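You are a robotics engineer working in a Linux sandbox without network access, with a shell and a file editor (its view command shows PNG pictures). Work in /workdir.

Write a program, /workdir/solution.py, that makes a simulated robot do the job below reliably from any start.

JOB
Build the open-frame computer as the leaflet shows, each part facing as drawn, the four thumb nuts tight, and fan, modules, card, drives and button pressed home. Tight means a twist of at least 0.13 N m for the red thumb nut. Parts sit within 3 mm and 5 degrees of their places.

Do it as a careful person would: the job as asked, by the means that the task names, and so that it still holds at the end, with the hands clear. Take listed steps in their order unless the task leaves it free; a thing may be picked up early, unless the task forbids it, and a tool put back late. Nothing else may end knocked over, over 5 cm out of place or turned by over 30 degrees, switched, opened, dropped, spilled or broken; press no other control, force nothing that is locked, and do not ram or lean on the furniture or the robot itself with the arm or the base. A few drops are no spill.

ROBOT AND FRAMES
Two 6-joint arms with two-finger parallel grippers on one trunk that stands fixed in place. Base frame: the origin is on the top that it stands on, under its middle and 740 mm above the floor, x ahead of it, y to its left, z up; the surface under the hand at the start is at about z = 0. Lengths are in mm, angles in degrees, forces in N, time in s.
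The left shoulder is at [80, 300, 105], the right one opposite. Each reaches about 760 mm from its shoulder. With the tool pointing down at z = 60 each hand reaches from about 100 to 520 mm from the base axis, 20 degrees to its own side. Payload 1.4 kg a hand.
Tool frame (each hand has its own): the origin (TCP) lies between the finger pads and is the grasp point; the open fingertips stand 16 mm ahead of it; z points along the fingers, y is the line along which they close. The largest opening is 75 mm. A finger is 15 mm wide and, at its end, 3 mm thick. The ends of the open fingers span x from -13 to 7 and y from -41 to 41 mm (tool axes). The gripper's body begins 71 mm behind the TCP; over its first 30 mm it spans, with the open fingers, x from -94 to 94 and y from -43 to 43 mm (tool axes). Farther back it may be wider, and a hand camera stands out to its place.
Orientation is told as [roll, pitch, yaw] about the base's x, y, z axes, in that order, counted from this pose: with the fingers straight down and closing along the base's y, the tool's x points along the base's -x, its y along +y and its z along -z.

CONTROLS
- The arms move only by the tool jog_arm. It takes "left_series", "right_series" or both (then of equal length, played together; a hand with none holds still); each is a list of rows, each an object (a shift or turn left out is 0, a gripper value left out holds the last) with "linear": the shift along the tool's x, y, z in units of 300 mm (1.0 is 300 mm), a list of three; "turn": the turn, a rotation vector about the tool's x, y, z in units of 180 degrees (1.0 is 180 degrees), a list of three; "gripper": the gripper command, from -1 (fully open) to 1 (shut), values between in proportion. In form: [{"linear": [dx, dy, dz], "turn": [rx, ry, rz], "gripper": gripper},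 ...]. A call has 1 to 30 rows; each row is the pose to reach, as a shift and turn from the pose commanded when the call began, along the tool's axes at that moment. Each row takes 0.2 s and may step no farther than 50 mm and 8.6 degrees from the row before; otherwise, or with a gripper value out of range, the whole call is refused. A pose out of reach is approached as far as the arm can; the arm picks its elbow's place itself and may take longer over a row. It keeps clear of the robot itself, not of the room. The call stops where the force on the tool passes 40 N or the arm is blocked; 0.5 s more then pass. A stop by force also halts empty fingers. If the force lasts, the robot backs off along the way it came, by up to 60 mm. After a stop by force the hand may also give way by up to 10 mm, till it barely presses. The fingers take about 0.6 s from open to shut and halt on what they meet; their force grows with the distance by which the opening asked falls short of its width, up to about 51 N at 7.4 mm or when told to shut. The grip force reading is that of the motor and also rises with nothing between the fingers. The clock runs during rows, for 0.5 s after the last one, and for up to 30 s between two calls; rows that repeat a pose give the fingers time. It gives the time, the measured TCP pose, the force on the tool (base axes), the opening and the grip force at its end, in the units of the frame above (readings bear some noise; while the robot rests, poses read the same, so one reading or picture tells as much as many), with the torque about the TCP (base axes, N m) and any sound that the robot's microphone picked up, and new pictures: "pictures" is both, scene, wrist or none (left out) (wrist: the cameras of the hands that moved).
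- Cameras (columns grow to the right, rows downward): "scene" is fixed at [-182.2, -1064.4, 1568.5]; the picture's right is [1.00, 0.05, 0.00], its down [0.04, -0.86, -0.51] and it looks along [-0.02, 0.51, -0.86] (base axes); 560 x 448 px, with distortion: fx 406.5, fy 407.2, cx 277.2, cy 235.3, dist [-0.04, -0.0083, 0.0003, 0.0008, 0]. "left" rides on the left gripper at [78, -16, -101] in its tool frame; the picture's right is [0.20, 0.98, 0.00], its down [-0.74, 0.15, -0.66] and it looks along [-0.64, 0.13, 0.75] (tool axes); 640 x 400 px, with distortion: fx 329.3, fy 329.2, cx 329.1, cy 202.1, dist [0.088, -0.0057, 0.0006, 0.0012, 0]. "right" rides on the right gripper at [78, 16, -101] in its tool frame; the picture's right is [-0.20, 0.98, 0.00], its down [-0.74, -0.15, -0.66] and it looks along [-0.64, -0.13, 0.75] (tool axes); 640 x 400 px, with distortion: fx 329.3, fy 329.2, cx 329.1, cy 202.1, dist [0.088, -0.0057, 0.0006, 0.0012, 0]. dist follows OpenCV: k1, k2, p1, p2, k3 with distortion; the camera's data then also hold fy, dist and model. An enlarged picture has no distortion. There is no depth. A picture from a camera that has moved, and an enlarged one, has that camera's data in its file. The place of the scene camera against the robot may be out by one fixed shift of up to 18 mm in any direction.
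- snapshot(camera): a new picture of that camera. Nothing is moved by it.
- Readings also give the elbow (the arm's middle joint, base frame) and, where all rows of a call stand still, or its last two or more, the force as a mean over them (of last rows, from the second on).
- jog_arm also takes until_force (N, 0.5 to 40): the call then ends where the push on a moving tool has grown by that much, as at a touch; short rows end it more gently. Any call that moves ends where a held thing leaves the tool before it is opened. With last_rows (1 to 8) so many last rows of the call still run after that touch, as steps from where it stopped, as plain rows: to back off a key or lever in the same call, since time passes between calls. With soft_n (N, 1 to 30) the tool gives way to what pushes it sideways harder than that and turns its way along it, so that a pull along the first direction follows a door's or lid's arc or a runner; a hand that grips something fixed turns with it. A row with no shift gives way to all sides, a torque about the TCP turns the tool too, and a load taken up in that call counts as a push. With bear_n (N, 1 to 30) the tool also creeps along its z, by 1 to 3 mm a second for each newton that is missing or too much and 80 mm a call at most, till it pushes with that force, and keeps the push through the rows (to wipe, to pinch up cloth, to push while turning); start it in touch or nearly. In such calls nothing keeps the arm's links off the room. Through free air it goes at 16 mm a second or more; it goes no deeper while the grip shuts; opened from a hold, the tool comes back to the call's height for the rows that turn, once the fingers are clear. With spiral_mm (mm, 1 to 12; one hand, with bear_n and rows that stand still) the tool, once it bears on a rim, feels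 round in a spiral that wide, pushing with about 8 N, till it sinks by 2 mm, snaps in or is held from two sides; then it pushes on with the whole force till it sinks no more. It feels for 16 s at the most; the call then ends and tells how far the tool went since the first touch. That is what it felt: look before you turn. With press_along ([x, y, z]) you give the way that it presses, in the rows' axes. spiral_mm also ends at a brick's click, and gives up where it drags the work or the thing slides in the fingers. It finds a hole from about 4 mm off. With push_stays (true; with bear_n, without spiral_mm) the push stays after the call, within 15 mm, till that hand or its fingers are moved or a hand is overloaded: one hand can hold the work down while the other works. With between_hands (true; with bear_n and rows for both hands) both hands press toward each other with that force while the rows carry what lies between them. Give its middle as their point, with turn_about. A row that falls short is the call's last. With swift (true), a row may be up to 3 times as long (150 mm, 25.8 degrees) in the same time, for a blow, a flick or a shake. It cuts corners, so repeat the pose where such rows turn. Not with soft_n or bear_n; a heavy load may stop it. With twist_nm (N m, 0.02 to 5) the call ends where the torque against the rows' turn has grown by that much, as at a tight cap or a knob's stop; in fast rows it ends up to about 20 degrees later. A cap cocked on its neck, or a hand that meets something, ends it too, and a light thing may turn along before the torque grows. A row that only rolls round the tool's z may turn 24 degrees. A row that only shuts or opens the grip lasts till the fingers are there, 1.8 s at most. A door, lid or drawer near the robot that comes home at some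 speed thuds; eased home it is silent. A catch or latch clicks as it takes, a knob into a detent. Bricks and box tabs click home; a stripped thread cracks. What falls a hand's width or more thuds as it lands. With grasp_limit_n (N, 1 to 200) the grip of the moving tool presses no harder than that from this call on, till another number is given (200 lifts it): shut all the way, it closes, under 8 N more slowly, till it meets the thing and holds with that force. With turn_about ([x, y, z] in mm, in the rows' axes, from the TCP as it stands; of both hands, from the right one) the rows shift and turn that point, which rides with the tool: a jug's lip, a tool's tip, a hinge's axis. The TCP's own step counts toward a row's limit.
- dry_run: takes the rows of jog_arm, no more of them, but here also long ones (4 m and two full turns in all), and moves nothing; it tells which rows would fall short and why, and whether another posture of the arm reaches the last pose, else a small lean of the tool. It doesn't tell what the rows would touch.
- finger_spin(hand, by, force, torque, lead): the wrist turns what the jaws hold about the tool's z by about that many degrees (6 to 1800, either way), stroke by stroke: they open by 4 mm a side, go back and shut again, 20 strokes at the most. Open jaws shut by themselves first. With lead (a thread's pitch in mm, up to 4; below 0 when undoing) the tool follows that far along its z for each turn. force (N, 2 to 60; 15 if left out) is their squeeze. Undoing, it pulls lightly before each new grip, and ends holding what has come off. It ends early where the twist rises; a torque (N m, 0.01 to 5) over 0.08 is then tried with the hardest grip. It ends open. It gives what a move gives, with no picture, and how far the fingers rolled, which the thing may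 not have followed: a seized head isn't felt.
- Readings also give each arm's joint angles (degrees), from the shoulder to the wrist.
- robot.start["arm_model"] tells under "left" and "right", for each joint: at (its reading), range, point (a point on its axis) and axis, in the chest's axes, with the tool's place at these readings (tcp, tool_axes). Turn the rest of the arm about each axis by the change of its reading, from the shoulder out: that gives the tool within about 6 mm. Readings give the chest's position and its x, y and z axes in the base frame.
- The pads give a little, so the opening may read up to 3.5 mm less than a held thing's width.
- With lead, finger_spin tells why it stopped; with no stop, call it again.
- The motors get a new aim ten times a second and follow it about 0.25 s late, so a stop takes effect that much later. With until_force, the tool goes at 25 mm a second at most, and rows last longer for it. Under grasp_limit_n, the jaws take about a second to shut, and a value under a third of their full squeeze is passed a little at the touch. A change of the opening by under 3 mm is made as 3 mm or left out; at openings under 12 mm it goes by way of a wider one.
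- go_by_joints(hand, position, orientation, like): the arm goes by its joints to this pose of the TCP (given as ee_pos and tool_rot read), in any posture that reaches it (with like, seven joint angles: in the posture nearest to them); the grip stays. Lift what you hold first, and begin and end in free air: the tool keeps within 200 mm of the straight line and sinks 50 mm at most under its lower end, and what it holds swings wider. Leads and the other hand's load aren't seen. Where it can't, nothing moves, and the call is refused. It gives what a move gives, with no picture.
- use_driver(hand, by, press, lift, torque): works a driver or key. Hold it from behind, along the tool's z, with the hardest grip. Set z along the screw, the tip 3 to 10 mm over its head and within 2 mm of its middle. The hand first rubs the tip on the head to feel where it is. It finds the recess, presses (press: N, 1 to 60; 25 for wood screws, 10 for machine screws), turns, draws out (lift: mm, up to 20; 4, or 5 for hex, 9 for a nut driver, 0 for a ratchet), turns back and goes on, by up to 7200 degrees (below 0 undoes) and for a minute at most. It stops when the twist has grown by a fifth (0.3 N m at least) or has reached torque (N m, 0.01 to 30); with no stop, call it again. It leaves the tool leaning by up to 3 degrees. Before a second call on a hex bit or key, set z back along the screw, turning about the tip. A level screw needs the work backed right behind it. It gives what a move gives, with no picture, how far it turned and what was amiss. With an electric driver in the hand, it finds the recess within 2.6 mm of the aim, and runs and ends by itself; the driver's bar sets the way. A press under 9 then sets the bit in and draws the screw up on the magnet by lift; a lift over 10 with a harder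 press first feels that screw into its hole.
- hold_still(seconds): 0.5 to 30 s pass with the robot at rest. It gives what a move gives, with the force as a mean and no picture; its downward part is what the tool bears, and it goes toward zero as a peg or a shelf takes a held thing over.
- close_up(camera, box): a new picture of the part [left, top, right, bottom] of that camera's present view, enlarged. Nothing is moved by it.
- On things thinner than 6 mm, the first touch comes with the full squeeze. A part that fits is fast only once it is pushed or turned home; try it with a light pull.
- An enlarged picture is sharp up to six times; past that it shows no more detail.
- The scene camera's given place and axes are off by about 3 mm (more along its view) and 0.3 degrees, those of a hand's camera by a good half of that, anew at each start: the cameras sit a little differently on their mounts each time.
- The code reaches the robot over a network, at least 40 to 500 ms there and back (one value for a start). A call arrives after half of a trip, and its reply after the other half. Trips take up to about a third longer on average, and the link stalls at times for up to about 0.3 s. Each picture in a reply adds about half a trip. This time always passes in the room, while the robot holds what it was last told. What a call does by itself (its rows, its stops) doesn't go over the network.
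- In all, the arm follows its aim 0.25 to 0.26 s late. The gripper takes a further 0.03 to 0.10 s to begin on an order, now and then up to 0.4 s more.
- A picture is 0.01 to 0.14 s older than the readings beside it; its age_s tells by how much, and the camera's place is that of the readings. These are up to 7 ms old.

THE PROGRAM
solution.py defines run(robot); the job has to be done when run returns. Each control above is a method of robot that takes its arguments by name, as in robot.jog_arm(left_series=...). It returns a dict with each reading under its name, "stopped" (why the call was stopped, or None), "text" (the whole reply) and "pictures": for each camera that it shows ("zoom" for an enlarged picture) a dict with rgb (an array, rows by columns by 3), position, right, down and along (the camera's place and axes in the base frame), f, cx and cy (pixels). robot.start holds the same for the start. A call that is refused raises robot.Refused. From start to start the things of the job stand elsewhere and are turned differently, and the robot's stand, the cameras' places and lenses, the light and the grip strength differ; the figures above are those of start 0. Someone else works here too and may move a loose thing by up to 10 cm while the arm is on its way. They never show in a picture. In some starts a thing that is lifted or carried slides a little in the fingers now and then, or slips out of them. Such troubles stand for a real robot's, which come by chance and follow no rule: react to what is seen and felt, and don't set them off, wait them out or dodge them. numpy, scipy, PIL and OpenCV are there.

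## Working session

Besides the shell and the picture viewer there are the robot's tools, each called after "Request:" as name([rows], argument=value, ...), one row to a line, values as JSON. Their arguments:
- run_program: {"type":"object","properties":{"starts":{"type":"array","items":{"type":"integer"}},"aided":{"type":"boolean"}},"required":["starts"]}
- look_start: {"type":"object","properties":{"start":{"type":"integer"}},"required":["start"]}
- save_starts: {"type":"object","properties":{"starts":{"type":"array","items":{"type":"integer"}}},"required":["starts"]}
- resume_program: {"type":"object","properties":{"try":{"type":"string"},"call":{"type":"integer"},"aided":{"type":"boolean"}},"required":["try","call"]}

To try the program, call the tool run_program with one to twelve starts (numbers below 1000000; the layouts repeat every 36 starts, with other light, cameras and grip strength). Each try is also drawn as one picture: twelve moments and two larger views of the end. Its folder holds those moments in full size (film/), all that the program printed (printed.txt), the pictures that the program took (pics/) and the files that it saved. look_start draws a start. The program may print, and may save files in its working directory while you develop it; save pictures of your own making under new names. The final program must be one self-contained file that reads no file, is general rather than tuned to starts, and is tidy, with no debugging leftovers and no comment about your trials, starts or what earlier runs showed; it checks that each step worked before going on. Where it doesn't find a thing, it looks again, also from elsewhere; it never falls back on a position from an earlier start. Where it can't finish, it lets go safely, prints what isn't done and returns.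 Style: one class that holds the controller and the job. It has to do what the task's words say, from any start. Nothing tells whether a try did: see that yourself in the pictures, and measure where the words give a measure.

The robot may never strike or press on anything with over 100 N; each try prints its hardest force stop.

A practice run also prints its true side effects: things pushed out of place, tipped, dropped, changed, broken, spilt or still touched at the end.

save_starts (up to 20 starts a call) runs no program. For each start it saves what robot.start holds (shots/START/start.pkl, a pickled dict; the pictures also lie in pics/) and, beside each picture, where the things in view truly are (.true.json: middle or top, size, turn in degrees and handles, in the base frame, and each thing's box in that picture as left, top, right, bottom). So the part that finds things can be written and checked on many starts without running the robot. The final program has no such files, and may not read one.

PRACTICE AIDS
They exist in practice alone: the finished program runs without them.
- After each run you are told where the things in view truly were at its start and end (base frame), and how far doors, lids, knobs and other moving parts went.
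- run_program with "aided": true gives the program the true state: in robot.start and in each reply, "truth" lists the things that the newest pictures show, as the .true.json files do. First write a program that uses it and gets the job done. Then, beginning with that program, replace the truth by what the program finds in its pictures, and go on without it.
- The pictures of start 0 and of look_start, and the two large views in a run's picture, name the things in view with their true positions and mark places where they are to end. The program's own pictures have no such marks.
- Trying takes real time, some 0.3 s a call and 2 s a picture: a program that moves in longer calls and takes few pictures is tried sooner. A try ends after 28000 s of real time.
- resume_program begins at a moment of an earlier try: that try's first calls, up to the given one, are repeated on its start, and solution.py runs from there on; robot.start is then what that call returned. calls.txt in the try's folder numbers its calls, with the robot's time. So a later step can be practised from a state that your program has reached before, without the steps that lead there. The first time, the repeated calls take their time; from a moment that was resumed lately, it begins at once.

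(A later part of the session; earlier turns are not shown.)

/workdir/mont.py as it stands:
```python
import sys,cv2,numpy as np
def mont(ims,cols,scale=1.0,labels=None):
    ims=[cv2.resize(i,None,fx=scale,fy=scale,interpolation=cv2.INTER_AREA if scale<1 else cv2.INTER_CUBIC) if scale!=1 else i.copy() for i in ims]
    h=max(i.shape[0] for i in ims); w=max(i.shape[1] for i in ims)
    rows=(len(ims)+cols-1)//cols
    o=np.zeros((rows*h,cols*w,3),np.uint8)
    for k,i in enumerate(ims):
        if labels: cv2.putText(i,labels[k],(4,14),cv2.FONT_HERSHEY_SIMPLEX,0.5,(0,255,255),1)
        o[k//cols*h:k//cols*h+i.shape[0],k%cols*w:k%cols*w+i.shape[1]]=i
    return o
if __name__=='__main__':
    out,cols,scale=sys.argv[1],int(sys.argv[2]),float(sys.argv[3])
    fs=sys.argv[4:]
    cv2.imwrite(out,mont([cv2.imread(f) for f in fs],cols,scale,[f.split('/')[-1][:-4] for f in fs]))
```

```bash
cd /workdir && nproc && grep -n -v "^  KEY\|^  #" runs/042_start68/log.txt | awk '/DONE fan/{f=1} f' | cut -c1-230 | head -120
```

```text
2
239:[1321 2606s 1650r] DONE fan est [-0.48 -0.01 -0.44  0.12 -0.33 -0.11] true [array([  4.47,  -0.51,  -0.7 , -90.02])] True
240:[1321 2606s 1650r] CHECKPOINT fan
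241:[1321 2606s 1650r] WAY module [ 528.  113. -110.] 8.8 [('left', 103, [0, 0, 26, 180, 10, 0])] 
246:[1363 2688s 1690r]   settled module [ 0.25 -1.37 14.75 -0.45 -0.8   0.19] F [0.1, -0.4, -0.4] w 5.9 v347
247:[1365 2691s 1693r]   dipped module [-0.77  0.02  4.39  0.86 -0.3   0.29] F [0.0, 3.9, 1.2] w 5.9 v348
248:  STOP 1366 jog_arm stopped in row 8 (left hand): the arm was blocked; the commanded pose is now the measured one
249:[1367 2694s 1696r]   down module [-0.78 -0.11  3.84  1.1  -0.39  0.29] F [-0.3, -0.7, 3.5] w 5.9 v349
250:[1383 2719s 1717r]   settled module [ 0.15 -0.96 13.52 -0.06 -0.44 -0.14] F [-0.4, 0.7, -0.5] w 5.9 v355
251:[1385 2721s 1719r]   dipped module [-1.14  0.23  4.19  1.15  0.2  -0.02] F [-1.1, 4.8, 1.7] w 5.9 v356
252:[1386 2725s 1721r]   pressed module [-0.08  4.47 -2.19  2.92 -0.42 -0.35] F [-0.2, 2.1, 30.3] w 5.9 v356
253:  STOP 1388 jog_arm stopped in row 8 (left hand): the arm was blocked; the commanded pose is now the measured one
254:[1389 2729s 1726r]   down module [-1.19  0.22  3.62  1.56  0.35 -0.07] F [-0.1, -1.0, 5.8] w 5.9 v357
255:[1392 2734s 1732r]   released module [-4.77  4.23  4.51 -2.35 -1.85 -0.25] F [-1.8, 6.6, -2.5] w 13.9 v358
258:[1416 2782s 1756r]   regrip module [-2.1  -0.38  4.88 -9.59  2.24 -0.37] F [0.6, 0.7, 0.1] w 5.8 v364
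261:[1421 2790s 1766r]   home module [-8.27  4.37 -5.53 -3.06  5.32  0.09] F [2.9, -4.7, 13.6] w 13.1 v365
262:module: it does not snap in
263:[1423 2796s 1779r] WAY module [ 207. -138.   -6.] 7.7 [('right', 43, [-36, 0, 26, 180, 10, 0])] 
264:[1424 2801s 1790r] NO ROUTE left [-83.14  32.85 -11.8   60.22  23.69 -76.14] [ 45. -14.   0.  80.   0.   0.]
265:[1426 2807s 1798r] NO ROUTE right [-44.95 -14.21  -0.13  79.88   0.09  -0.04] [  70.71  -16.14   33.38   74.9    -4.09 -103.56]
266:module: no way to it
267:[1428 2811s 1805r] WAY module [ 207. -138.   -6.] 8.6 [('right', 10, [-54, 0, 26, 0, -20, 0])] 
272:[1483 2915s 1881r]   settled module [ 0.39  2.46 15.23  0.45 -0.69 -0.05] F [0.2, -0.2, -0.1] w 5.8 v382
273:[1486 2917s 1886r]   dipped module [-0.02 -0.13  5.28 -2.55  0.49 -0.17] F [-3.0, -2.1, 6.8] w 5.8 v384
274:[1487 2922s 1888r]   pressed module [-0.77  0.03  3.4  -3.18  0.81  0.04] F [-1.6, 0.4, 8.0] w 5.8 v384
275:[1490 2924s 1893r]   down module [-0.07  0.35  4.49 -2.9  -0.3   0.37] F [-1.4, -1.8, 3.5] w 5.8 v386
276:[1494 2930s 1898r]   released module [-0.29  0.25  4.62 -3.07 -0.26  0.05] F [0.6, 0.4, 0.1] w 13.9 v388
279:[1509 2960s 1909r]   regrip module [-0.22  0.14  4.67 -3.07 -0.26  0.03] F [1.3, 1.2, 0.3] w 5.9 v392
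281:[1511 2965s 1913r]   pressed module [-4.49 -1.13 -2.66 -4.32  1.49  0.21] F [-1.2, 0.8, 27.6] w 5.9 v392
282:[1515 2970s 1917r]   home module [-0.53  0.23  0.51 -2.96  0.14  0.02] F [-0.8, -0.1, -1.4] w 14.0 v393
283:[1515 2970s 1917r] DONE module est [-0.53  0.23  0.51 -2.96  0.14  0.02] true [array([ 4.66,  0.45, -0.11,  0.29])] True
284:[1515 2970s 1917r] CHECKPOINT module
285:[1515 2970s 1917r] WAY module [ 490.  127. -110.] 7.5 [('left', 101, [0, 0, 26, 180, 20, 0])] 
292:module: no way to its place
293:[1540 3023s 1936r] WAY module [ 229. -246.   -7.] 3.8 [('left', 101, [0, 0, 26, 180, 20, 0])] 
297:module: no way to its place
298:[1543 3026s 1937r] WAY module [ 229. -243.   -7.] 5.8 [('left', 101, [0, 0, 26, 180, 20, 0])] 
300:[1564 3060s 1965r]   settled module [-0.69 -0.67 12.7  -0.38  0.1  -0.2 ] F [0.2, 0.5, -1.1] w 5.9 v404
301:[1566 3062s 1967r]   dipped module [ 0.36  0.11  6.33  0.49 -0.06 -0.17] F [-0.2, 5.8, 1.5] w 5.9 v405
303:[1567 3066s 1970r]   pressed module [ 3.13  4.16 -5.33  2.85 -1.3  -0.5 ] F [-0.1, 3.7, 28.4] w 5.9 v405
307:[1569 3068s 1973r]   down module [ 15.53 -24.58 115.14 -11.55 -16.83  -1.76] F [-0.3, 2.4, 0.9] w 5.9 v406
310:[1572 3072s 1975r]   released module [ 15.85 -22.57 114.92 -12.4  -15.9    0.15] F [0.1, 0.4, -0.8] w 13.9 v407
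311:[1572 3072s 1975r] DONE module est [ 15.85 -22.57 114.92 -12.4  -15.9    0.15] true [] True
312:[1572 3072s 1975r] CHECKPOINT module
313:[1572 3072s 1975r] WAY card [ 390. -662.  -73.] 3.1 [('right', 100, [0, 0, 58, 90, -20, 0])] 
314:[1573 3074s 1979r] NO ROUTE left [-86.76  31.85 -24.03  60.83  32.81 106.08] [ 45. -14.   0.  80.   0.   0.]
318:[1626 3181s 2066r]   settled card [-0.46  2.52 18.32  0.8  -0.04  0.24] F [-1.0, -0.2, -1.7] w 17.6 v424
319:[1629 3184s 2073r]   dipped card [-0.8   4.2  11.58 -1.05  0.64  0.08] F [-1.5, -3.2, 5.1] w 17.6 v426
320:[1630 3190s 2077r]   pressed card [ 0.94  4.37 11.27 -1.13  0.34  0.14] F [-1.1, -0.9, 6.8] w 17.6 v426
321:[1633 3191s 2082r]   felt card [-0.63  4.62 11.52 -1.1   0.69  0.02] F [-1.8, -3.4, 4.7] w 17.6 v428
322:[1634 3196s 2086r]   pressed card [ 0.66  5.12 11.32 -1.12  0.34  0.13] F [-0.2, 0.0, 7.6] w 17.6 v428
323:[1637 3198s 2092r]   felt card [-0.77  5.17 11.58 -1.08  0.74  0.09] F [-1.4, -1.0, 3.5] w 17.6 v430
324:[1662 3244s 2146r]   settled card [ 0.4   2.54 19.5   0.72 -0.58  0.12] F [0.1, -0.1, -2.1] w 17.6 v442
325:[1665 3247s 2153r]   dipped card [-0.36  3.3  11.73 -1.45  0.24 -0.  ] F [-1.1, -3.6, 6.0] w 17.6 v444
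326:[1666 3253s 2156r]   pressed card [ 1.13  3.16 11.5  -1.7  -0.12  0.1 ] F [0.7, -0.6, 7.1] w 17.6 v444
327:[1669 3254s 2162r]   felt card [-0.44  3.87 11.86 -1.58  0.27  0.03] F [-1.0, -2.4, 4.2] w 17.6 v446
328:[1670 3260s 2165r]   pressed card [ 1.83  3.55 11.51 -1.69  0.02  0.06] F [-0.4, -0.7, 7.2] w 17.6 v446
329:[1673 3261s 2170r]   felt card [-0.3   4.34 11.85 -1.57  0.31  0.02] F [-1.2, -3.8, 4.5] w 17.6 v448
331:[1703 3319s 2239r]   settled card [ 0.36  2.58 18.94  0.41 -1.02  0.02] F [0.1, -0.5, -2.8] w 17.6 v460
332:[1706 3321s 2246r]   dipped card [-0.61  3.09 11.65 -1.65 -0.18 -0.04] F [-2.0, -4.4, 5.5] w 17.6 v462
333:[1707 3327s 2250r]   pressed card [ 0.58  3.   11.34 -1.91 -0.43  0.08] F [-1.2, -0.6, 5.9] w 17.6 v462
334:[1710 3329s 2256r]   felt card [-0.76  3.52 11.97 -1.82 -0.14  0.02] F [-0.7, -3.0, 4.8] w 17.6 v464
335:[1711 3335s 2260r]   pressed card [ 0.96  3.75 11.59 -1.91 -0.44  0.04] F [-1.0, -1.2, 7.2] w 17.6 v464
336:[1714 3336s 2267r]   felt card [-0.59  4.07 11.9  -1.81 -0.12  0.  ] F [-0.6, -1.4, 3.6] w 17.6 v466
337:[1740 3386s 2327r]   settled card [ 0.58  2.96 18.34  0.56 -1.38 -0.13] F [1.0, 0.0, -2.1] w 17.6 v478
338:[1743 3389s 2334r]   dipped card [ 0.2   3.56 11.52 -1.3  -0.72 -0.19] F [0.1, -3.3, 4.3] w 17.6 v480
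339:[1744 3395s 2338r]   pressed card [ 1.78  3.65 11.08 -1.64 -1.01 -0.16] F [-1.1, -2.2, 6.9] w 17.6 v480
340:[1747 3396s 2345r]   felt card [ 0.43  4.14 11.62 -1.53 -0.53 -0.26] F [-1.8, -3.1, 4.9] w 17.6 v482
341:[1748 3402s 2348r]   pressed card [ 2.07  3.95 11.24 -1.75 -0.85 -0.16] F [-0.9, -2.8, 7.9] w 17.6 v482
342:[1751 3404s 2354r]   felt card [ 0.47  4.67 11.6  -1.52 -0.52 -0.26] F [-0.6, -3.1, 4.2] w 17.6 v484
343:[1775 3451s 2413r]   settled card [ 0.81  1.8  17.75  0.57 -1.09 -0.09] F [0.0, 0.1, -3.3] w 17.6 v496
344:[1778 3454s 2420r]   dipped card [-0.14  2.7  11.34 -1.38 -0.38 -0.16] F [-1.0, -3.1, 4.5] w 17.6 v498
345:[1779 3460s 2423r]   pressed card [ 1.8   2.95 11.03 -1.49 -0.71 -0.08] F [-0.6, -1.5, 6.5] w 17.6 v498
346:[1782 3462s 2430r]   felt card [-0.17  3.19 11.4  -1.44 -0.37 -0.15] F [-1.2, -2.9, 4.0] w 17.6 v500
347:[1783 3468s 2434r]   pressed card [ 1.84  3.18 11.3  -1.51 -0.69 -0.19] F [-1.4, -0.4, 6.1] w 17.6 v500
348:[1786 3469s 2439r]   felt card [-0.05  3.59 11.41 -1.46 -0.34 -0.18] F [-1.8, -2.6, 3.7] w 17.6 v502
349:card: it does not go in
350:[1789 3478s 2446r] WAY card [134. -74.  -7.] 3.3 [('right', 100, [0, 0, 58, 90, -20, 0])] 
354:[1828 3556s 2527r]   settled card [ 0.06  2.14 17.94  0.47 -0.16 -0.01] F [-0.1, 0.3, -2.5] w 17.6 v514
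355:[1831 3559s 2535r]   dipped card [-0.54  2.63 11.28 -1.36  0.49 -0.06] F [-1.5, -4.2, 5.2] w 17.6 v516
356:[1832 3565s 2538r]   pressed card [ 0.81  2.96 11.06 -1.62  0.24  0.06] F [-1.5, -2.1, 8.3] w 17.6 v516
357:[1835 3567s 2545r]   felt card [-0.49  3.37 11.21 -1.57  0.55 -0.06] F [-0.6, -4.2, 4.9] w 17.6 v518
358:[1836 3573s 2548r]   pressed card [ 1.58  3.32 11.29 -1.64  0.24 -0.11] F [-1.4, -0.7, 7.3] w 17.6 v518
359:[1839 3575s 2554r]   felt card [-0.3   3.82 11.42 -1.64  0.61 -0.06] F [-1.4, -2.8, 5.8] w 17.6 v520
360:[1852 3598s 2584r]   settled card [ 0.21  2.13 18.34  0.7   0.3  -0.06] F [-1.2, -1.0, -2.1] w 17.6 v528
361:[1855 3605s 2592r]   dipped card [ 0.12  2.26 11.28 -1.52  0.86 -0.04] F [-0.9, -4.3, 5.4] w 17.6 v530
362:[1856 3610s 2595r]   pressed card [ 2.16  2.39 11.   -1.66  0.5  -0.08] F [-1.2, -1.2, 7.8] w 17.6 v530
363:[1859 3612s 2600r]   felt card [ 0.29  2.79 11.3  -1.63  0.95 -0.09] F [-1.5, -4.0, 3.0] w 17.6 v532
364:[1860 3618s 2603r]   pressed card [ 1.71  3.13 10.94 -1.66  0.73 -0.01] F [-1.5, -0.6, 7.7] w 17.6 v532
365:[1863 3619s 2609r]   felt card [ 0.29  3.19 11.33 -1.63  1.02 -0.08] F [-1.7, -2.5, 3.1] w 17.6 v534
367:[1894 3679s 2672r]   settled card [ 0.58  3.02 19.51  0.44 -0.92  0.14] F [1.1, -0.2, -1.2] w 17.6 v546
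368:[1897 3682s 2678r]   dipped card [-0.21  2.85 11.49 -1.96 -0.17 -0.03] F [-0.6, -4.5, 5.0] w 17.6 v548
369:[1898 3688s 2681r]   pressed card [ 1.74  2.98 11.49 -2.06 -0.46 -0.06] F [-1.2, -0.9, 8.0] w 17.6 v548
370:[1901 3689s 2686r]   felt card [-0.16  3.52 11.65 -2.02 -0.13 -0.03] F [-1.0, -3.5, 5.5] w 17.6 v550
371:[1902 3695s 2689r]   pressed card [ 1.99  3.47 11.27 -2.11 -0.47 -0.07] F [-0.9, -0.5, 7.2] w 17.6 v550
372:[1905 3697s 2694r]   felt card [-0.09  3.96 11.75 -2.05 -0.09 -0.04] F [-0.8, -1.8, 4.8] w 17.6 v552
373:[1929 3744s 2746r]   settled card [ 0.1   3.32 19.14  0.73 -0.73  0.17] F [-0.8, 0.6, -2.5] w 17.6 v564
374:[1932 3747s 2753r]   dipped card [-1.16  2.93 11.26 -1.68  0.09  0.17] F [-1.6, -4.2, 5.3] w 17.6 v566
375:[1933 3753s 2755r]   pressed card [ 0.37  3.4  10.92 -1.77 -0.24  0.15] F [0.0, -0.7, 8.3] w 17.6 v566
376:[1936 3754s 2761r]   felt card [-1.36  3.41 11.45 -1.83  0.11  0.19] F [-1.3, -3.4, 4.8] w 17.6 v568
377:[1937 3760s 2765r]   pressed card [ 0.59  3.75 11.36 -1.9  -0.19  0.12] F [-2.6, -2.4, 6.9] w 17.6 v568
378:[1940 3762s 2771r]   felt card [-1.13  3.91 11.41 -1.85  0.14  0.15] F [-1.4, -2.9, 4.2] w 17.6 v570
379:[1969 3818s 2834r]   settled card [ 0.43  2.84 19.54  0.67 -0.85  0.1 ] F [0.4, -0.5, -2.4] w 17.6 v582
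380:[1972 3821s 2841r]   dipped card [-0.07  3.27 11.2  -1.59 -0.01 -0.06] F [-1.0, -3.2, 4.7] w 17.6 v584
381:[1973 3827s 2844r]   pressed card [ 1.63  3.5  11.08 -1.79 -0.28  0.1 ] F [-1.3, -0.9, 7.8] w 17.6 v584
382:[1976 3828s 2851r]   felt card [-0.25  3.6  11.54 -1.8   0.05 -0.03] F [-0.9, -3.3, 4.0] w 17.6 v586
383:[1977 3834s 2854r]   pressed card [ 1.91  3.98 11.4  -1.89 -0.37  0.02] F [-0.6, -0.6, 7.3] w 17.6 v586
384:[1980 3836s 2859r]   felt card [-0.01  4.06 11.47 -1.82  0.06 -0.07] F [-1.2, -2.0, 4.3] w 17.6 v588
385:card: it does not go in
386:[1983 3845s 2864r] WAY card [135. -73.  -7.] 5.3 [('right', 100, [0, 0, 58, 90, -20, 0])] 
392:[2020 3921s 2942r]   settled card [ 0.34  1.83 17.08  0.49 -0.08  0.22] F [0.2, 0.6, -2.4] w 17.6 v600
393:[2023 3924s 2949r]   dipped card [-1.6   2.45 10.91 -0.46  0.12  0.53] F [-0.8, -4.7, 4.7] w 17.6 v602
394:[2024 3929s 2952r]   pressed card [-0.15  2.81 10.75 -0.45 -0.13  0.57] F [-2.8, -1.6, 7.0] w 17.6 v602
395:[2027 3931s 2959r]   felt card [-0.57  4.1  11.55 -0.44  0.51  0.27] F [-0.2, -3.6, 4.1] w 17.6 v604
396:[2028 3937s 2962r]   pressed card [ 1.82  4.43 11.28 -0.48  0.11  0.25] F [0.2, -1.1, 7.6] w 17.6 v604
397:[2031 3938s 2967r]   felt card [-0.56  4.43 11.46 -0.42  0.59  0.24] F [-1.2, -2.6, 3.6] w 17.6 v606
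398:[2055 3984s 3021r]   settled card [ 0.67  2.8  19.62  0.84 -0.64 -0.04] F [0.9, -1.2, -1.9] w 17.6 v618
399:[2058 3987s 3026r]   dipped card [ 0.    3.94 12.15 -1.29  0.14 -0.17] F [-1.8, -4.1, 6.1] w 17.6 v620
400:[2059 3992s 3029r]   pressed card [ 1.56  3.81 12.03 -1.65 -0.15 -0.06] F [-1.5, -2.0, 7.9] w 17.6 v620
401:[2062 3994s 3036r]   felt card [-0.09  4.47 12.36 -1.54  0.2  -0.12] F [-0.5, -2.9, 3.8] w 17.6 v622
402:[2063 3999s 3039r]   pressed card [ 1.94  4.31 11.99 -1.66 -0.13 -0.13] F [-2.2, -2.7, 9.2] w 17.6 v622
```

```bash
cd /workdir && sed -n '241,315p' runs/042_start68/log.txt | grep "^  KEY\|^  #\|STOP" | cut -c1-260; sed -n '402,500p' runs/042_start68/log.txt | grep -v "^  KEY\|^  #\|pressed\|felt" | cut -c1-200 | head -40; cat see.py; plain=1 python see.py 042_start68 3 0.75 357 358 365 404 405 406
```

```text
  # 1323 every row is in reach
  # 1328 every row is in reach
  KEY 1342 left hand would fall short row 17, 18, 19, 20, 21, 22, 23, 24, 25, 26, 27, 28, 29, 30 (row 17: joint 4 at its end (1 is at the shoulder); short by 48.0 mm and 297.0 degrees; another posture of the arm reaches the last pose)
  # 1342 left hand would fall short: row 17, 18, 19, 20, 21, 22, 23, 24, 25, 26, 27, 28, 29, 30 (row 17: joint 4 at its end (1 is at the shoulder); short by 48.0 mm and 297.0 degrees; another posture of the arm reaches the last pose)
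  STOP 1366 jog_arm stopped in row 8 (left hand): the arm was blocked; the commanded pose is now the measured one
  STOP 1388 jog_arm stopped in row 8 (left hand): the arm was blocked; the commanded pose is now the measured one
  # 1394 every row is in reach
  # 1399 every row is in reach
  KEY 1418 left hand out of reach, approached as far as the arm can row 6 (row 6: the arm would meet the robot's body; short by 14.0 mm and 3.0 degrees)
  # 1418 left hand out of reach, approached as far as the arm can: row 6 (row 6: the arm would meet the robot's body; short by 14.0 mm and 3.0 degrees)
  # 1430 every row is in reach
  # 1435 every row is in reach
  # 1449 every row is in reach
  # 1452 every row is in reach
  # 1496 every row is in reach
  # 1500 every row is in reach
  KEY 1511 heard snap
  # 1517 every row is in reach
  # 1521 every row is in reach
  KEY 1538 left hand would fall short row 16, 21, 22, 23, 24, 25, 26, 27, 28, 29, 30 (row 16: the arm can't take that pose from this posture; short by 31.0 mm and 331.0 degrees; another posture of the arm reaches the last pose)
  # 1538 left hand would fall short: row 16, 21, 22, 23, 24, 25, 26, 27, 28, 29, 30 (row 16: the arm can't take that pose from this posture; short by 31.0 mm and 331.0 degrees; another posture of the arm reaches the last pose)
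  KEY 1540 left hand out of reach, approached as far as the arm can row 21 (row 21: the arm would meet the other arm; short by 17.0 mm and 5.0 degrees)
  # 1540 left hand out of reach, approached as far as the arm can: row 21 (row 21: the arm would meet the other arm; short by 17.0 mm and 5.0 degrees)
  # 1542 every row is in reach
  KEY 1543 left hand out of reach, approached as far as the arm can row 2 (row 2: the arm would meet the other arm; short by 4.0 mm and 1.0 degrees)
  # 1543 left hand out of reach, approached as far as the arm can: row 2 (row 2: the arm would meet the other arm; short by 4.0 mm and 1.0 degrees)
  # 1545 every row is in reach
  KEY 1567 heard snap
  KEY 1568 left hand out of reach, approached as far as the arm can row 4 (row 4: the arm would meet the other arm; short by 7.0 mm and 1.0 degrees)
  KEY 1568 heard pop
  # 1568 left hand out of reach, approached as far as the arm can: row 4 (row 4: the arm would meet the other arm; short by 7.0 mm and 1.0 degrees)
  KEY 1571 left hand out of reach, approached as far as the arm can row 1 (row 1: the arm would meet the other arm; short by 4.0 mm and 0.0 degrees)
  # 1571 left hand out of reach, approached as far as the arm can: row 1 (row 1: the arm would meet the other arm; short by 4.0 mm and 0.0 degrees)
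  # 1577 every row is in reach
[2088 4046s 3101r]   settled card [ 0.64  2.17 18.09  0.7   0.92  0.19] F [0.2, 0.4, -2.2] w 17.6 v636
[2091 4049s 3109r]   dipped card [-0.42 -0.91  7.44 -2.41  1.8   0.03] F [-0.4, -4.1, 3.5] w 17.6 v638
[2096 4059s 3121r]   down card [-0.48 -0.86  1.37  0.38 -0.01 -0.16] F [0.6, 0.4, -1.4] w 17.6 v640
[2100 4067s 3128r]   released card [ 0.01 -0.1   0.12  0.11  0.   -0.24] F [-0.6, -0.1, 0.3] w 24.7 v642
[2100 4067s 3128r] DONE card est [ 0.01 -0.1   0.12  0.11  0.   -0.24] true [array([ 4.85, -2.35, -0.21,  0.06])] True
[2100 4067s 3128r] CHECKPOINT card
[2100 4067s 3133r] WAY button [ 388. -459. -170.] 1.1 [('right', 161, [0, 0, 22, 180, -10, 0])] 
[2143 4151s 3170r]   settled button [-0.6   1.69 19.72  0.5  -0.14  3.75] F [0.5, -0.1, -1.1] w 25.4 v659
[2146 4153s 3174r]   dipped button [-0.03 -0.45  5.1  -1.78 -1.31  3.71] F [-2.4, -1.4, -0.2] w 25.4 v661
[2151 4161s 3181r]   down button [ 0.1   0.3   0.    0.49  0.22 -0.16] F [0.6, 0.6, -1.6] w 25.4 v663
[2155 4167s 3184r]   released button [ 0.   -0.06 -0.1  -0.34 -0.06 -0.16] F [-0.1, 0.3, 0.1] w 34.4 v665
[2155 4167s 3184r] DONE button est [ 0.   -0.06 -0.1  -0.34 -0.06 -0.16] true [array([  3.67,  -0.47,  -0.7 , -86.96])] True
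[2155 4167s 3184r] CHECKPOINT button
[2155 4167s 3185r] WAY drive [241. 320. -69.] 10.5 [('left', 70, [0, 0, 88, 90, -20, 0]), ('right', 165, [0, 0, 18, 90, 0, 180]), ('left', 81, [0, 0, 88, -90, -30, 0])] 
[2234 4314s 3258r]   settled drive [ 0.35 -1.03 30.21 -0.51  0.09 -0.23] F [-1.4, 1.7, 0.2] w 6.1 v690
[2237 4318s 3263r]   dipped drive [-0.33  0.1  21.62  0.17  0.9  -0.13] F [-4.3, 4.6, -0.2] w 6.1 v692
[2245 4331s 3275r]   down drive [ 0.    0.27  0.31 -0.03  0.29  0.21] F [0.4, 2.2, 4.1] w 6.1 v694
[2249 4337s 3278r]   released drive [ 0.01  0.16  0.24 -0.38  0.31  0.11] F [0.8, -1.8, -0.4] w 14.0 v696
[2249 4337s 3278r] DONE drive est [ 0.01  0.16  0.24 -0.38  0.31  0.11] true [array([4.44, 0.29, 0.12, 0.85])] True
[2249 4337s 3278r] CHECKPOINT drive
[2249 4337s 3279r] WAY drive [226. 358. -69.] 10.8 [('left', 70, [0, 0, 88, 90, -20, 0]), ('right', 164, [0, 0, 18, -90, 0, -180]), ('left', 83, [0, 0, 88, -90, -40, 0])] 
[2340 4498s 3371r]   settled drive [ 1.18 -0.53 32.57 -0.16 -0.47 -0.07] F [2.0, -1.3, -0.1] w 6.1 v727
[2343 4502s 3376r]   dipped drive [ 0.04  0.15 17.    0.81  0.93 -0.06] F [-3.9, 2.9, -1.5] w 6.1 v729
[2348 4511s 3385r]   down drive [-0.1   0.23  0.24 -0.1  -0.08  0.07] F [-1.1, 1.7, -6.0] w 6.1 v731
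[2352 4516s 3388r]   released drive [ 0.03  0.24 -0.08 -0.25 -0.07  0.11] F [1.1, -0.2, 0.3] w 14.0 v733
[2352 4516s 3388r] DONE drive est [ 0.03  0.24 -0.08 -0.25 -0.07  0.11] true [array([3.56, 0.16, 0.09, 0.03])] True
[2352 4516s 3388r] CHECKPOINT drive
[2360 4537s 3394r] times {'go_by_joints': 104, 'close_up': 532, 'jog_arm': 1656, 'dry_run': 31, 'snapshot': 111, 'route': 30, 'fit': 519}
# see.py RUN cols scale ids...  (ids: n, a-b; 'c' prefix picks by call range; plain=1 env hides overlay)
import sys,glob;sys.path.insert(0,'/workdir/dev')
from harness import *
from mont import mont
D=pickle.load(open(glob.glob('/workdir/runs/'+sys.argv[1]+'*')[0]+'/log.pkl','rb'));ids=[];V=D['views']
for a in sys.argv[4:]:
    if a[0]=='c': lo,hi=map(int,a[1:].split('-'));ids+=[i for i,r in enumerate(V) if lo<=r['call']<=hi]
    elif a[0]=='-': ids+=list(range(len(V)))[int(a):]
    else: ids+=list(range(int(a.split('-')[0]),int(a.split('-')[-1])+1))
ims=[];lab=[]
for i in ids:
    r=V[i];v=load_view(r);items=[(SHAPES[f[0]],f[1]) for f in r['fits']] if not os.environ.get('all') else v.scene[1:]
    ims.append(np.ascontiguousarray(overlay(v,[] if os.environ.get('plain') else items,v.scene)[::-1,::-1]));lab.append(f"{i} c{r['call']} {r['arm'][0]} "+' '.join(f"{f[0][:4]}{f[2]:.2f}{'' if f[3] else '!'}" for f in r['fits'][:5]))
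cv2.imwrite('/tmp/m.png',mont(ims,int(sys.argv[2]),float(sys.argv[3]),lab))
```

View /tmp/m.png

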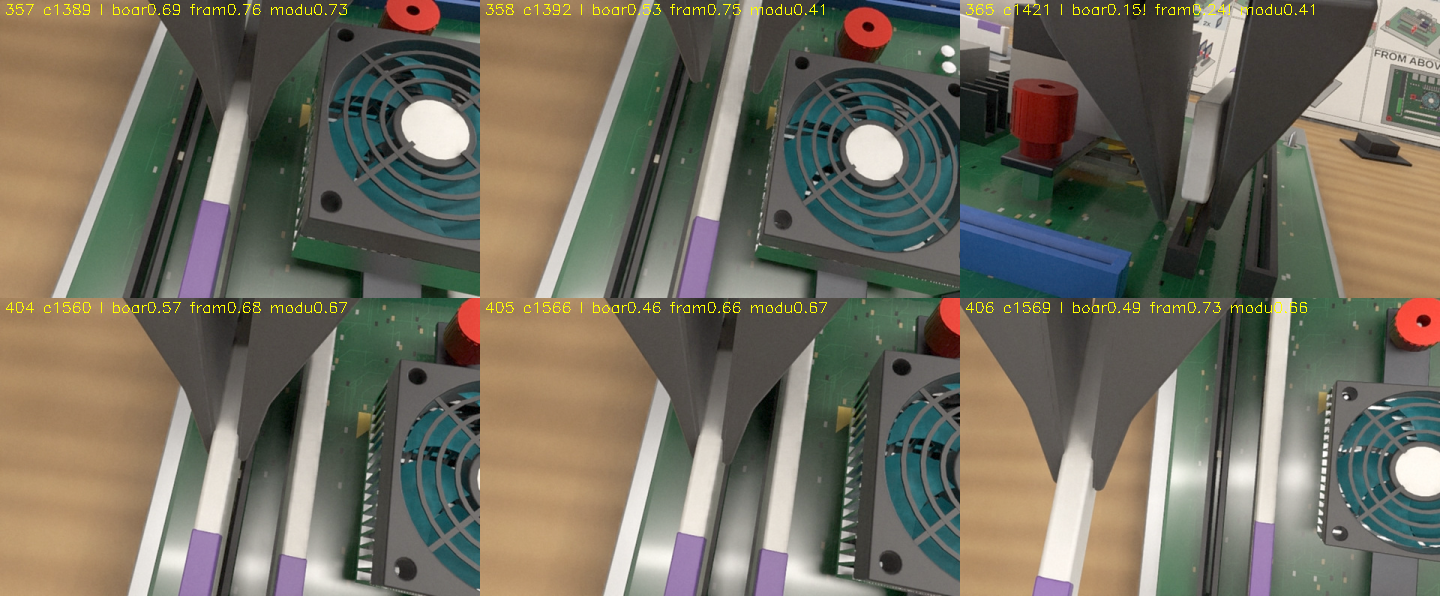

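```bash
cd /workdir && cat cl.py; python cl.py 042_start68 1515 1573 | cut -c1-260
```

```text
# cl.py RUN lo hi : calls with force, width
import sys,glob;sys.path.insert(0,'/workdir/dev')
from harness import *
D=pickle.load(open(glob.glob('/workdir/runs/'+sys.argv[1]+'*')[0]+'/log.pkl','rb'))
for c in D['calls']:
    if int(sys.argv[2])<=c['n']<=int(sys.argv[3]):
        for side,a in zip((1,-1),c['arms']):
            if a['moved']: print(c['n'],'lr'[side<0],ypr(chain(at(60,300*side,105),a['read'])[6]@DOWN).round(1),'F',a['F'],'w',a['w'],a['held'] or '',c['stopped'] or '')
1518 r [ 223.5 -466.4  242.7  -42.5  -24.2   -1. ] F [0.4, 0.6, -0.2] w 14.0  
1519 r [ 223.6 -466.4  242.7  -42.4  -24.2   -1. ] F [0.0, 0.3, 0.3] w 0.0  
1522 l [498.5 141.4  74.6  71.4  18.7  -0.4] F [-3.6, 1.1, -1.2] w 0.0  
1523 l [498.9 141.5  74.6  71.4  18.7  -0.5] F [-0.3, -1.1, -0.3] w 21.1  
1526 l [496.2 135.5  54.2  71.2  18.7  -0.4] F [0.0, -0.4, -0.2] w 21.1  
1528 l [496.4 134.4  54.8  71.2  19.   -0.5] F [1.0, 0.5, -0.6] w 21.1  
1529 l [494.7 127.5  36.2  71.4  19.   -0.5] F [1.0, 0.2, 0.0] w 21.1  
1531 l [495.  127.8  36.2  71.7  19.   -0.4] F [1.7, -0.5, 0.1] w 21.1  
1532 l [494.8 127.5  36.7  71.5  19.3  -0.5] F [0.8, 0.4, 0.4] w 21.1  
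1533 l [494.7 126.4  37.8  71.1  19.9  -0.8] F [1.8, 0.3, 0.3] w 21.1  
1534 l [494.5 126.5  37.9  71.1  19.9  -0.7] F [2.3, -0.4, -0.4] w 5.9  
1535 l [494.3 126.3  56.   71.1  19.9  -0.6] F [-0.4, -0.6, -0.6] w 5.9 module 
1539 l [339.5 -57.1 326.4 -71.7 -46.4  10.1] F [0.3, 1.3, 1.7] w 5.9 module 
1540 l [ 227.6 -229.   269.1 -173.2   22.3   36.6] F [-0.7, 0.3, 1.7] w 5.9 module 
1543 l [ 227.1 -227.8  254.8 -174.2   22.3   33.9] F [0.5, 0.0, 1.0] w 5.9 module 
1546 l [ 209.8 -167.5  106.3  176.9   18.7    3.4] F [-0.2, -1.2, 0.1] w 5.9 module 
1549 l [ 208.2 -167.2   92.1  176.9   20.6    3.9] F [-0.2, -1.2, -0.5] w 5.9 module 
1551 l [ 208.5 -167.2   92.1  177.    20.6    4. ] F [0.0, 1.0, -0.8] w 5.9 module 
1552 l [ 208.9 -168.7   92.2  177.2   20.6    4.4] F [0.6, -0.7, -0.2] w 5.9 module 
1553 l [ 209.3 -168.5   92.2  177.2   20.6    4.4] F [-0.3, 1.0, -1.4] w 5.9 module 
1554 l [ 208.8 -168.6   91.7  177.2   20.3    4.5] F [-0.5, 0.8, -0.8] w 5.9 module 
1556 l [ 209.2 -168.6   91.9  177.3   20.3    4.5] F [-0.1, 0.7, -2.0] w 5.9 module 
1558 l [ 208.7 -168.8   92.1  177.3   20.4    4.6] F [-0.2, -0.6, -0.9] w 5.9 module 
1559 l [ 209.3 -168.6   92.2  177.4   20.4    4.6] F [0.3, 1.4, -1.0] w 5.9 module 
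1561 l [ 209.  -168.8   92.3  177.4   20.4    4.6] F [-0.8, 0.6, -0.3] w 5.9 module 
1562 l [ 208.8 -168.1   92.3  176.9   20.4    4.2] F [0.1, 1.2, -1.0] w 5.9 module 
1563 l [ 208.6 -168.2   92.5  176.9   20.4    4.2] F [-0.3, 0.3, -1.1] w 5.9 module 
1564 l [ 208.6 -168.2   92.6  176.9   20.4    4.2] F [0.2, 0.5, -1.1] w 5.9 module 
1565 l [ 209.7 -167.8   84.7  176.5   20.7    3.1] F [-0.2, 5.8, 1.5] w 5.9 module 
1567 l [ 204.7 -165.3   65.   175.    19.2    0.3] F [-0.1, 3.7, 28.4] w 5.9 module 
1568 l [ 211.1 -182.6  189.  -177.8   34.8   18.6] F [-0.3, 2.4, 0.9] w 5.9 module 
1570 l [ 214.3 -183.7  195.  -177.    36.3   19.4] F [-0.5, -0.2, -0.3] w 13.9  
1571 l [ 214.1 -183.8  195.1 -177.    36.3   19.5] F [0.1, 0.4, -0.8] w 13.9  
```

```bash
cd /workdir && grep -l "left the tool\|slipped" runs/*/log.txt | while read f; do echo == $f; grep -n -B2 -A3 "left the tool\|slipped out" $f | grep -v "every row" | cut -c1-220 | head -14; done; python cl.py 042_start69 378 388 | cut -c1-200
```

```text
== runs/025_start21/log.txt
85-[464 898s 248r] stroke [ 0.23 -1.11 -0.3   0.12 -0.34 -1.03] [-0.5, 0.1, 1.1] [0.02, -0.03, 0.08]
86-[466 903s 250r] back [ 2.59  1.49 -2.22  0.01  0.2   0.88]
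87:  STOP 468 jog_arm stopped in row 13 (left hand): the held thing left the tool; the commanded pose is now the measured one
88-[468 908s 254r] stroke [ -0.66  13.12  -1.96 -16.38  -1.88 -73.29] [1.0, -0.3, -0.2] [-0.02, 0.04, -0.05]
89-[470 909s 255r]   nut [-0.17 -0.32  0.66 -0.   -0.    0.26] [array([ -0.09,   0.11,   0.91, -78.8 ])]
90-[471 911s 255r] CHECKPOINT nut2
== runs/034_start21/log.txt
26-[1169 1983s 157r] CHECKPOINT module
27-[1169 1983s 157r] WAY card [ 283. -470. -117.] 5.0 [('right', 94, [0, 0, 58, 90, -50, 0])] 
28:  STOP 1185 jog_arm stopped in row 6 (right hand): the held thing left the tool; the commanded pose is now the measured one
29:  KEY 1185 stopped in row 6 (right hand) the held thing left the tool; the commanded pose is now the measured one
30-[1186 2008s 168r] held [-0.88  0.    0.81 -0.   -0.38  0.  ] 0.0
31-[1195 2026s 182r] FAIL card it cannot be made out in the hand
32-[1195 2026s 182r] times {'go_by_joints': 5, 'jog_arm': 86, 'snapshot': 7, 'close_up': 29, 'route': 3, 'fit': 47}
== runs/036_start40/log.txt
33-[293 479s 365r] CHECKPOINT spacer
34-[293 479s 366r] WAY board [264. 455. -92.] 1.9 [('left', 10, [2, 64, 12, 180, 0, 0])] 
35:  STOP 312 jog_arm stopped in row 6 (left hand): the held thing left the tool; the commanded pose is now the measured one
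36:board: it slipped out of the fingers
37-[317 520s 390r] REFOUND {'name': 'green motherboard', 'centre': [281.0, 436.0, 36.0], 'size': [203.0, 170.0, 32.0], 'yaw': -96.0, 'tilt': 0, 'foot_top_z': [20.0, 52.0]} last [319.08 376.41 106.17 -92.64   2.99  15.86]
38-[317 520s 392r] WAY board [280. 436. -96.] 1.9 [('left', 10, [2, 64, 12, 180, 0, 0])] 
39-[363 589s 455r]   settled board [ 0.23  1.03 18.17  0.6   1.28  0.1 ] F [-0.5, 0.1, -3.7] w 42.8 v125
== runs/038_start51/log.txt
31-  KEY 476 right hand out of reach, approached as far as the arm can row 1 (row 1: the arm would meet the robot's body; short by 14.0 mm and 2.0 degrees)
32-  # 476 right hand out of reach, approached as far as the arm can: row 1 (row 1: the arm would meet the robot's body; short by 14.0 mm and 2.0 degrees)
33:  STOP 481 jog_arm stopped in row 11 (right hand): the held thing left the tool; the commanded pose is now the measured one
34-  KEY 481 heard thud
35:spacer: it slipped out of the fingers
36-  KEY 531 left hand out of reach, approached as far as the arm can row 26 (row 26: the arm would meet the robot's body; short by 6.0 mm and 2.0 degrees)
37-  # 531 left hand out of reach, approached as far as the arm can: row 26 (row 26: the arm would meet the robot's body; short by 6.0 mm and 2.0 degrees)
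38-  KEY 610 right hand out of reach, approached as far as the arm can row 3 (row 3: the arm would meet the robot's body; short by 1.0 mm and 4.0 degrees)
== runs/042_start69/log.txt
89:  STOP 386 jog_arm stopped in row 15 (left hand): the held thing left the tool; the commanded pose is now the measured one
90:board: it slipped out of the fingers
93-  KEY 399 left hand would fall short row 28, 29, 30 (row 28: joint 6 at its end (1 is at the shoulder); short by 5.0 mm and 126.0 degrees; another posture of the arm reaches the last pose)
379 l [288.7 406.3  40.6 -78.4   0.7  -2.1] F [0.6, -0.5, -0.7] w 55.0  
381 l [289.  406.4  40.6 -78.5   0.7  -2. ] F [1.2, 0.9, 0.5] w 42.9  
382 l [286.2 405.7  64.6 -78.5   0.8  -2.8] F [-0.9, -0.5, -3.5] w 42.9 board 
387 l [342.9 165.9  95.6 -87.6   0.9  -2.7] F [0.3, 0.3, 0.4] w 0.0  
388 l [344.4 165.5 120.9 -87.5   0.9  -2.7] F [-2.0, 2.0, -2.0] w 0.0  
```

```bash
cd /workdir && grep -v "every row" runs/042_start66/log.txt | awk '/DONE drive/{f=1} f' | cut -c1-200 | head -70
```

```text
[1570 2521s 1852r] DONE drive est [ 2.02 -0.37 -2.89 -0.43  0.73  3.67] true [] True
[1570 2521s 1852r] CHECKPOINT drive
[1570 2521s 1852r] WAY drive [370. 640. -91.] 10.7 [('left', 68, [0, 0, 88, 90, -30, 0]), ('right', 165, [0, 0, 18, 90, 0, 180]), ('left', 77, [0, 0, 88, -90, -10, 0])] 
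[1673 2686s 1951r]   settled drive [-0.67 -3.49 31.08 -0.4   0.6  -0.17] F [0.6, -0.2, -0.5] w 6.2 v473
[1676 2688s 1955r]   dipped drive [ 0.37  2.   18.24  4.6  -0.57 -0.11] F [-1.1, -0.5, 0.2] w 6.2 v475
[1678 2693s 1958r]   pressed drive [  2.03 -21.74  -0.19  -3.56  -0.67   0.42] F [4.8, 0.8, 19.6] w 6.2 v475
[1680 2696s 1962r]   pressed drive [  2.27 -17.19  -0.7   -2.59  -0.75   0.53] F [5.7, 0.0, 28.2] w 6.2 v475
[1683 2698s 1967r]   down drive [ 0.55 12.87  1.47 15.77 -0.36  1.81] F [0.8, -0.2, -2.7] w 6.2 v477
[1696 2716s 1988r]   settled drive [-1.2  -3.27 33.24 -1.39 -0.14  0.11] F [0.6, -0.8, -0.2] w 6.2 v485
[1699 2719s 1992r]   dipped drive [ 0.2   2.85 16.84  4.32 -2.34 -0.09] F [-0.5, -1.0, -0.9] w 6.2 v487
  KEY 1703 left hand out of reach, approached as far as the arm can row 3 (row 3: the arm would meet the robot's body; short by 10.0 mm and 2.0 degrees)
  # 1703 left hand out of reach, approached as far as the arm can: row 3 (row 3: the arm would meet the robot's body; short by 10.0 mm and 2.0 degrees)
[1705 2725s 2000r]   down drive [-0.21  0.05  3.2  -0.65  0.19  0.01] F [-0.9, -1.2, 15.6] w 6.2 v489
[1709 2729s 2004r]   released drive [-0.05 -0.02  3.2  -0.9   1.09 -0.2 ] F [0.3, 1.0, -2.7] w 14.3 v491
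[1724 2754s 2021r]   regrip drive [-0.31 -0.05  1.01 -0.87  1.12  0.06] F [2.8, -0.2, 0.0] w 6.2 v495
[1726 2757s 2025r]   pressed drive [ 1.43  2.94 -3.66  0.9   0.41  0.13] F [1.4, -0.4, 30.0] w 6.2 v495
[1730 2762s 2029r]   home drive [-0.39  0.11 -0.23 -0.04  0.67 -0.03] F [0.4, 0.4, 0.0] w 14.3 v496
drive: it does not snap in
[1732 2766s 2030r] WAY drive [238. 262.  90.] 5.5 [('left', 47, [0, -12, 88, -90, -10, 0])] 
  KEY 1745 heard pop
[1775 2816s 2076r]   settled drive [-0.67 -2.01 29.45 -0.61 -1.2   0.35] F [1.0, -0.1, 0.6] w 6.2 v513
[1778 2819s 2080r]   dipped drive [ 0.13  3.31 17.07  4.06 -2.35  0.2 ] F [-0.8, -0.1, 0.1] w 6.2 v515
[1780 2823s 2084r]   pressed drive [  0.86 -21.46  -2.27  -3.52  -0.11  -0.15] F [2.7, -0.6, 21.0] w 6.2 v515
[1782 2827s 2088r]   pressed drive [  1.85 -13.49  -3.77  -1.82  -0.36  -0.24] F [4.4, -0.3, 26.2] w 6.2 v515
[1785 2828s 2092r]   down drive [ 0.26 14.28  5.81 16.37  0.01 -0.11] F [1.7, -0.4, -3.4] w 6.2 v517
[1815 2866s 2132r]   settled drive [-1.14 -2.22 29.98  0.   -0.55 -0.03] F [-0.2, -0.6, 0.0] w 6.2 v529
[1818 2868s 2136r]   dipped drive [ 0.42  3.21 16.69  4.89 -2.36 -0.13] F [-0.8, -0.6, -1.1] w 6.2 v531
  KEY 1820 left hand out of reach, approached as far as the arm can row 4 (row 4: the arm would meet the robot's body; short by 8.0 mm and 2.0 degrees)
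  # 1820 left hand out of reach, approached as far as the arm can: row 4 (row 4: the arm would meet the robot's body; short by 8.0 mm and 2.0 degrees)
[1822 2872s 2143r]   down drive [-0.12  4.98  7.41  9.68  0.38 -0.51] F [4.1, 0.7, 13.3] w 6.2 v533
[1849 2904s 2184r]   settled drive [-1.04 -2.38 29.51 -2.06  0.47 -0.17] F [-0.2, -1.1, -2.0] w 6.2 v545
[1852 2907s 2188r]   dipped drive [ 0.5   2.84 16.61  2.43 -1.52 -0.22] F [-1.2, -0.1, -1.0] w 6.2 v547
  KEY 1856 left hand out of reach, approached as far as the arm can row 1 (row 1: the arm would meet the robot's body; short by 20.0 mm and 4.0 degrees)
  # 1856 left hand out of reach, approached as far as the arm can: row 1 (row 1: the arm would meet the robot's body; short by 20.0 mm and 4.0 degrees)
[1858 2913s 2196r]   down drive [ 0.02 -0.09  9.08 -0.4   0.08 -0.08] F [-1.9, -0.9, 6.4] w 6.2 v549
[1889 2947s 2236r]   settled drive [-0.52 -2.06 28.6  -1.43  0.6   0.09] F [-1.2, -1.1, -0.7] w 6.2 v561
[1892 2950s 2240r]   dipped drive [ 0.43  1.21 19.6   2.25 -1.04  0.31] F [-1.1, -2.3, -0.5] w 6.2 v563
  KEY 1896 left hand out of reach, approached as far as the arm can row 1 (row 1: the arm would meet the robot's body; short by 20.0 mm and 5.0 degrees)
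  # 1896 left hand out of reach, approached as far as the arm can: row 1 (row 1: the arm would meet the robot's body; short by 20.0 mm and 5.0 degrees)
[1898 2955s 2248r]   down drive [-0.04 -0.14  8.65 -0.57  0.26  0.35] F [-3.2, 0.8, 7.1] w 6.2 v565
[1923 2981s 2283r]   settled drive [-0.69 -1.84 29.28 -1.43  0.67  0.25] F [0.1, -1.1, -1.1] w 6.2 v577
[1926 2983s 2287r]   dipped drive [ 0.5   2.64 17.28  2.85 -1.35  0.04] F [-1.0, -0.5, -0.6] w 6.2 v579
  KEY 1930 left hand out of reach, approached as far as the arm can row 1 (row 1: the arm would meet the robot's body; short by 21.0 mm and 5.0 degrees)
  # 1930 left hand out of reach, approached as far as the arm can: row 1 (row 1: the arm would meet the robot's body; short by 21.0 mm and 5.0 degrees)
[1932 2988s 2295r]   down drive [-0.08 -0.36  8.8  -0.42  0.16 -0.15] F [-1.5, 0.9, 6.4] w 6.2 v581
drive: it does not go in
[1935 2995s 2300r] WAY drive [244. 262.  92.] 12.2 [('left', 47, [0, -12, 88, -90, -10, 0]), ('right', 164, [0, 0, 18, -90, 0, -180]), ('left', 107, [0, 12, 88, -90, -10, 0])] 
[2023 3128s 2403r]   settled drive [-0.91 -3.28 31.79 -0.61  0.28 -0.16] F [0.3, 0.1, 0.1] w 6.2 v607
[2026 3131s 2407r]   dipped drive [ 0.26  2.64 17.48  4.78 -1.06 -0.16] F [-0.8, -0.8, -0.4] w 6.2 v609
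[2028 3136s 2413r]   pressed drive [  3.06 -21.25   3.01  -3.71  -0.9    0.21] F [5.9, -0.7, 22.4] w 6.2 v609
[2030 3139s 2417r]   pressed drive [  4.67 -19.87   3.07  -3.37  -1.22   0.62] F [5.9, -0.4, 29.8] w 6.2 v609
[2033 3141s 2421r]   down drive [-0.15  8.1   4.15 15.1   0.01  0.49] F [0.8, -0.2, -2.1] w 6.2 v611
[2055 3166s 2452r]   settled drive [-1.15 -2.87 31.64 -2.68  0.82 -0.31] F [0.1, -1.3, 0.0] w 6.2 v623
[2058 3170s 2455r]   dipped drive [ 0.3   1.88 17.01  2.36 -1.17 -0.31] F [0.3, 0.2, -1.0] w 6.2 v625
  KEY 2061 left hand out of reach, approached as far as the arm can row 2 (row 2: the arm would meet the robot's body; short by 16.0 mm and 4.0 degrees)
  # 2061 left hand out of reach, approached as far as the arm can: row 2 (row 2: the arm would meet the robot's body; short by 16.0 mm and 4.0 degrees)
[2063 3174s 2461r]   down drive [-0.08  0.19  6.69 -0.75  0.15 -0.16] F [-1.6, 1.5, 13.1] w 6.2 v627
[2067 3178s 2464r]   released drive [ 0.14  0.05  6.95 -1.02  0.34 -0.12] F [0.9, 1.4, -2.8] w 13.9 v629
[2083 3202s 2474r]   regrip drive [ 0.59 -0.05  6.58 -1.    0.54  0.31] F [-0.8, -0.2, 0.7] w 6.2 v633
  KEY 2085 heard snap
[2085 3206s 2478r]   pressed drive [ 2.09  2.99 -3.55  1.24 -0.22  0.27] F [-0.4, -0.4, 24.3] w 6.2 v633
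[2089 3210s 2482r]   home drive [-0.   -0.2  -0.21 -0.02  0.28  0.05] F [-1.0, -0.1, -0.2] w 14.3 v634
[2089 3210s 2482r] DONE drive est [-0.   -0.2  -0.21 -0.02  0.28  0.05] true [] True
[2089 3210s 2482r] CHECKPOINT drive
[2093 3217s 2485r] times {'go_by_joints': 79, 'close_up': 321, 'jog_arm': 1278, 'dry_run': 22, 'snapshot': 78, 'route': 24, 'fit': 298}
```

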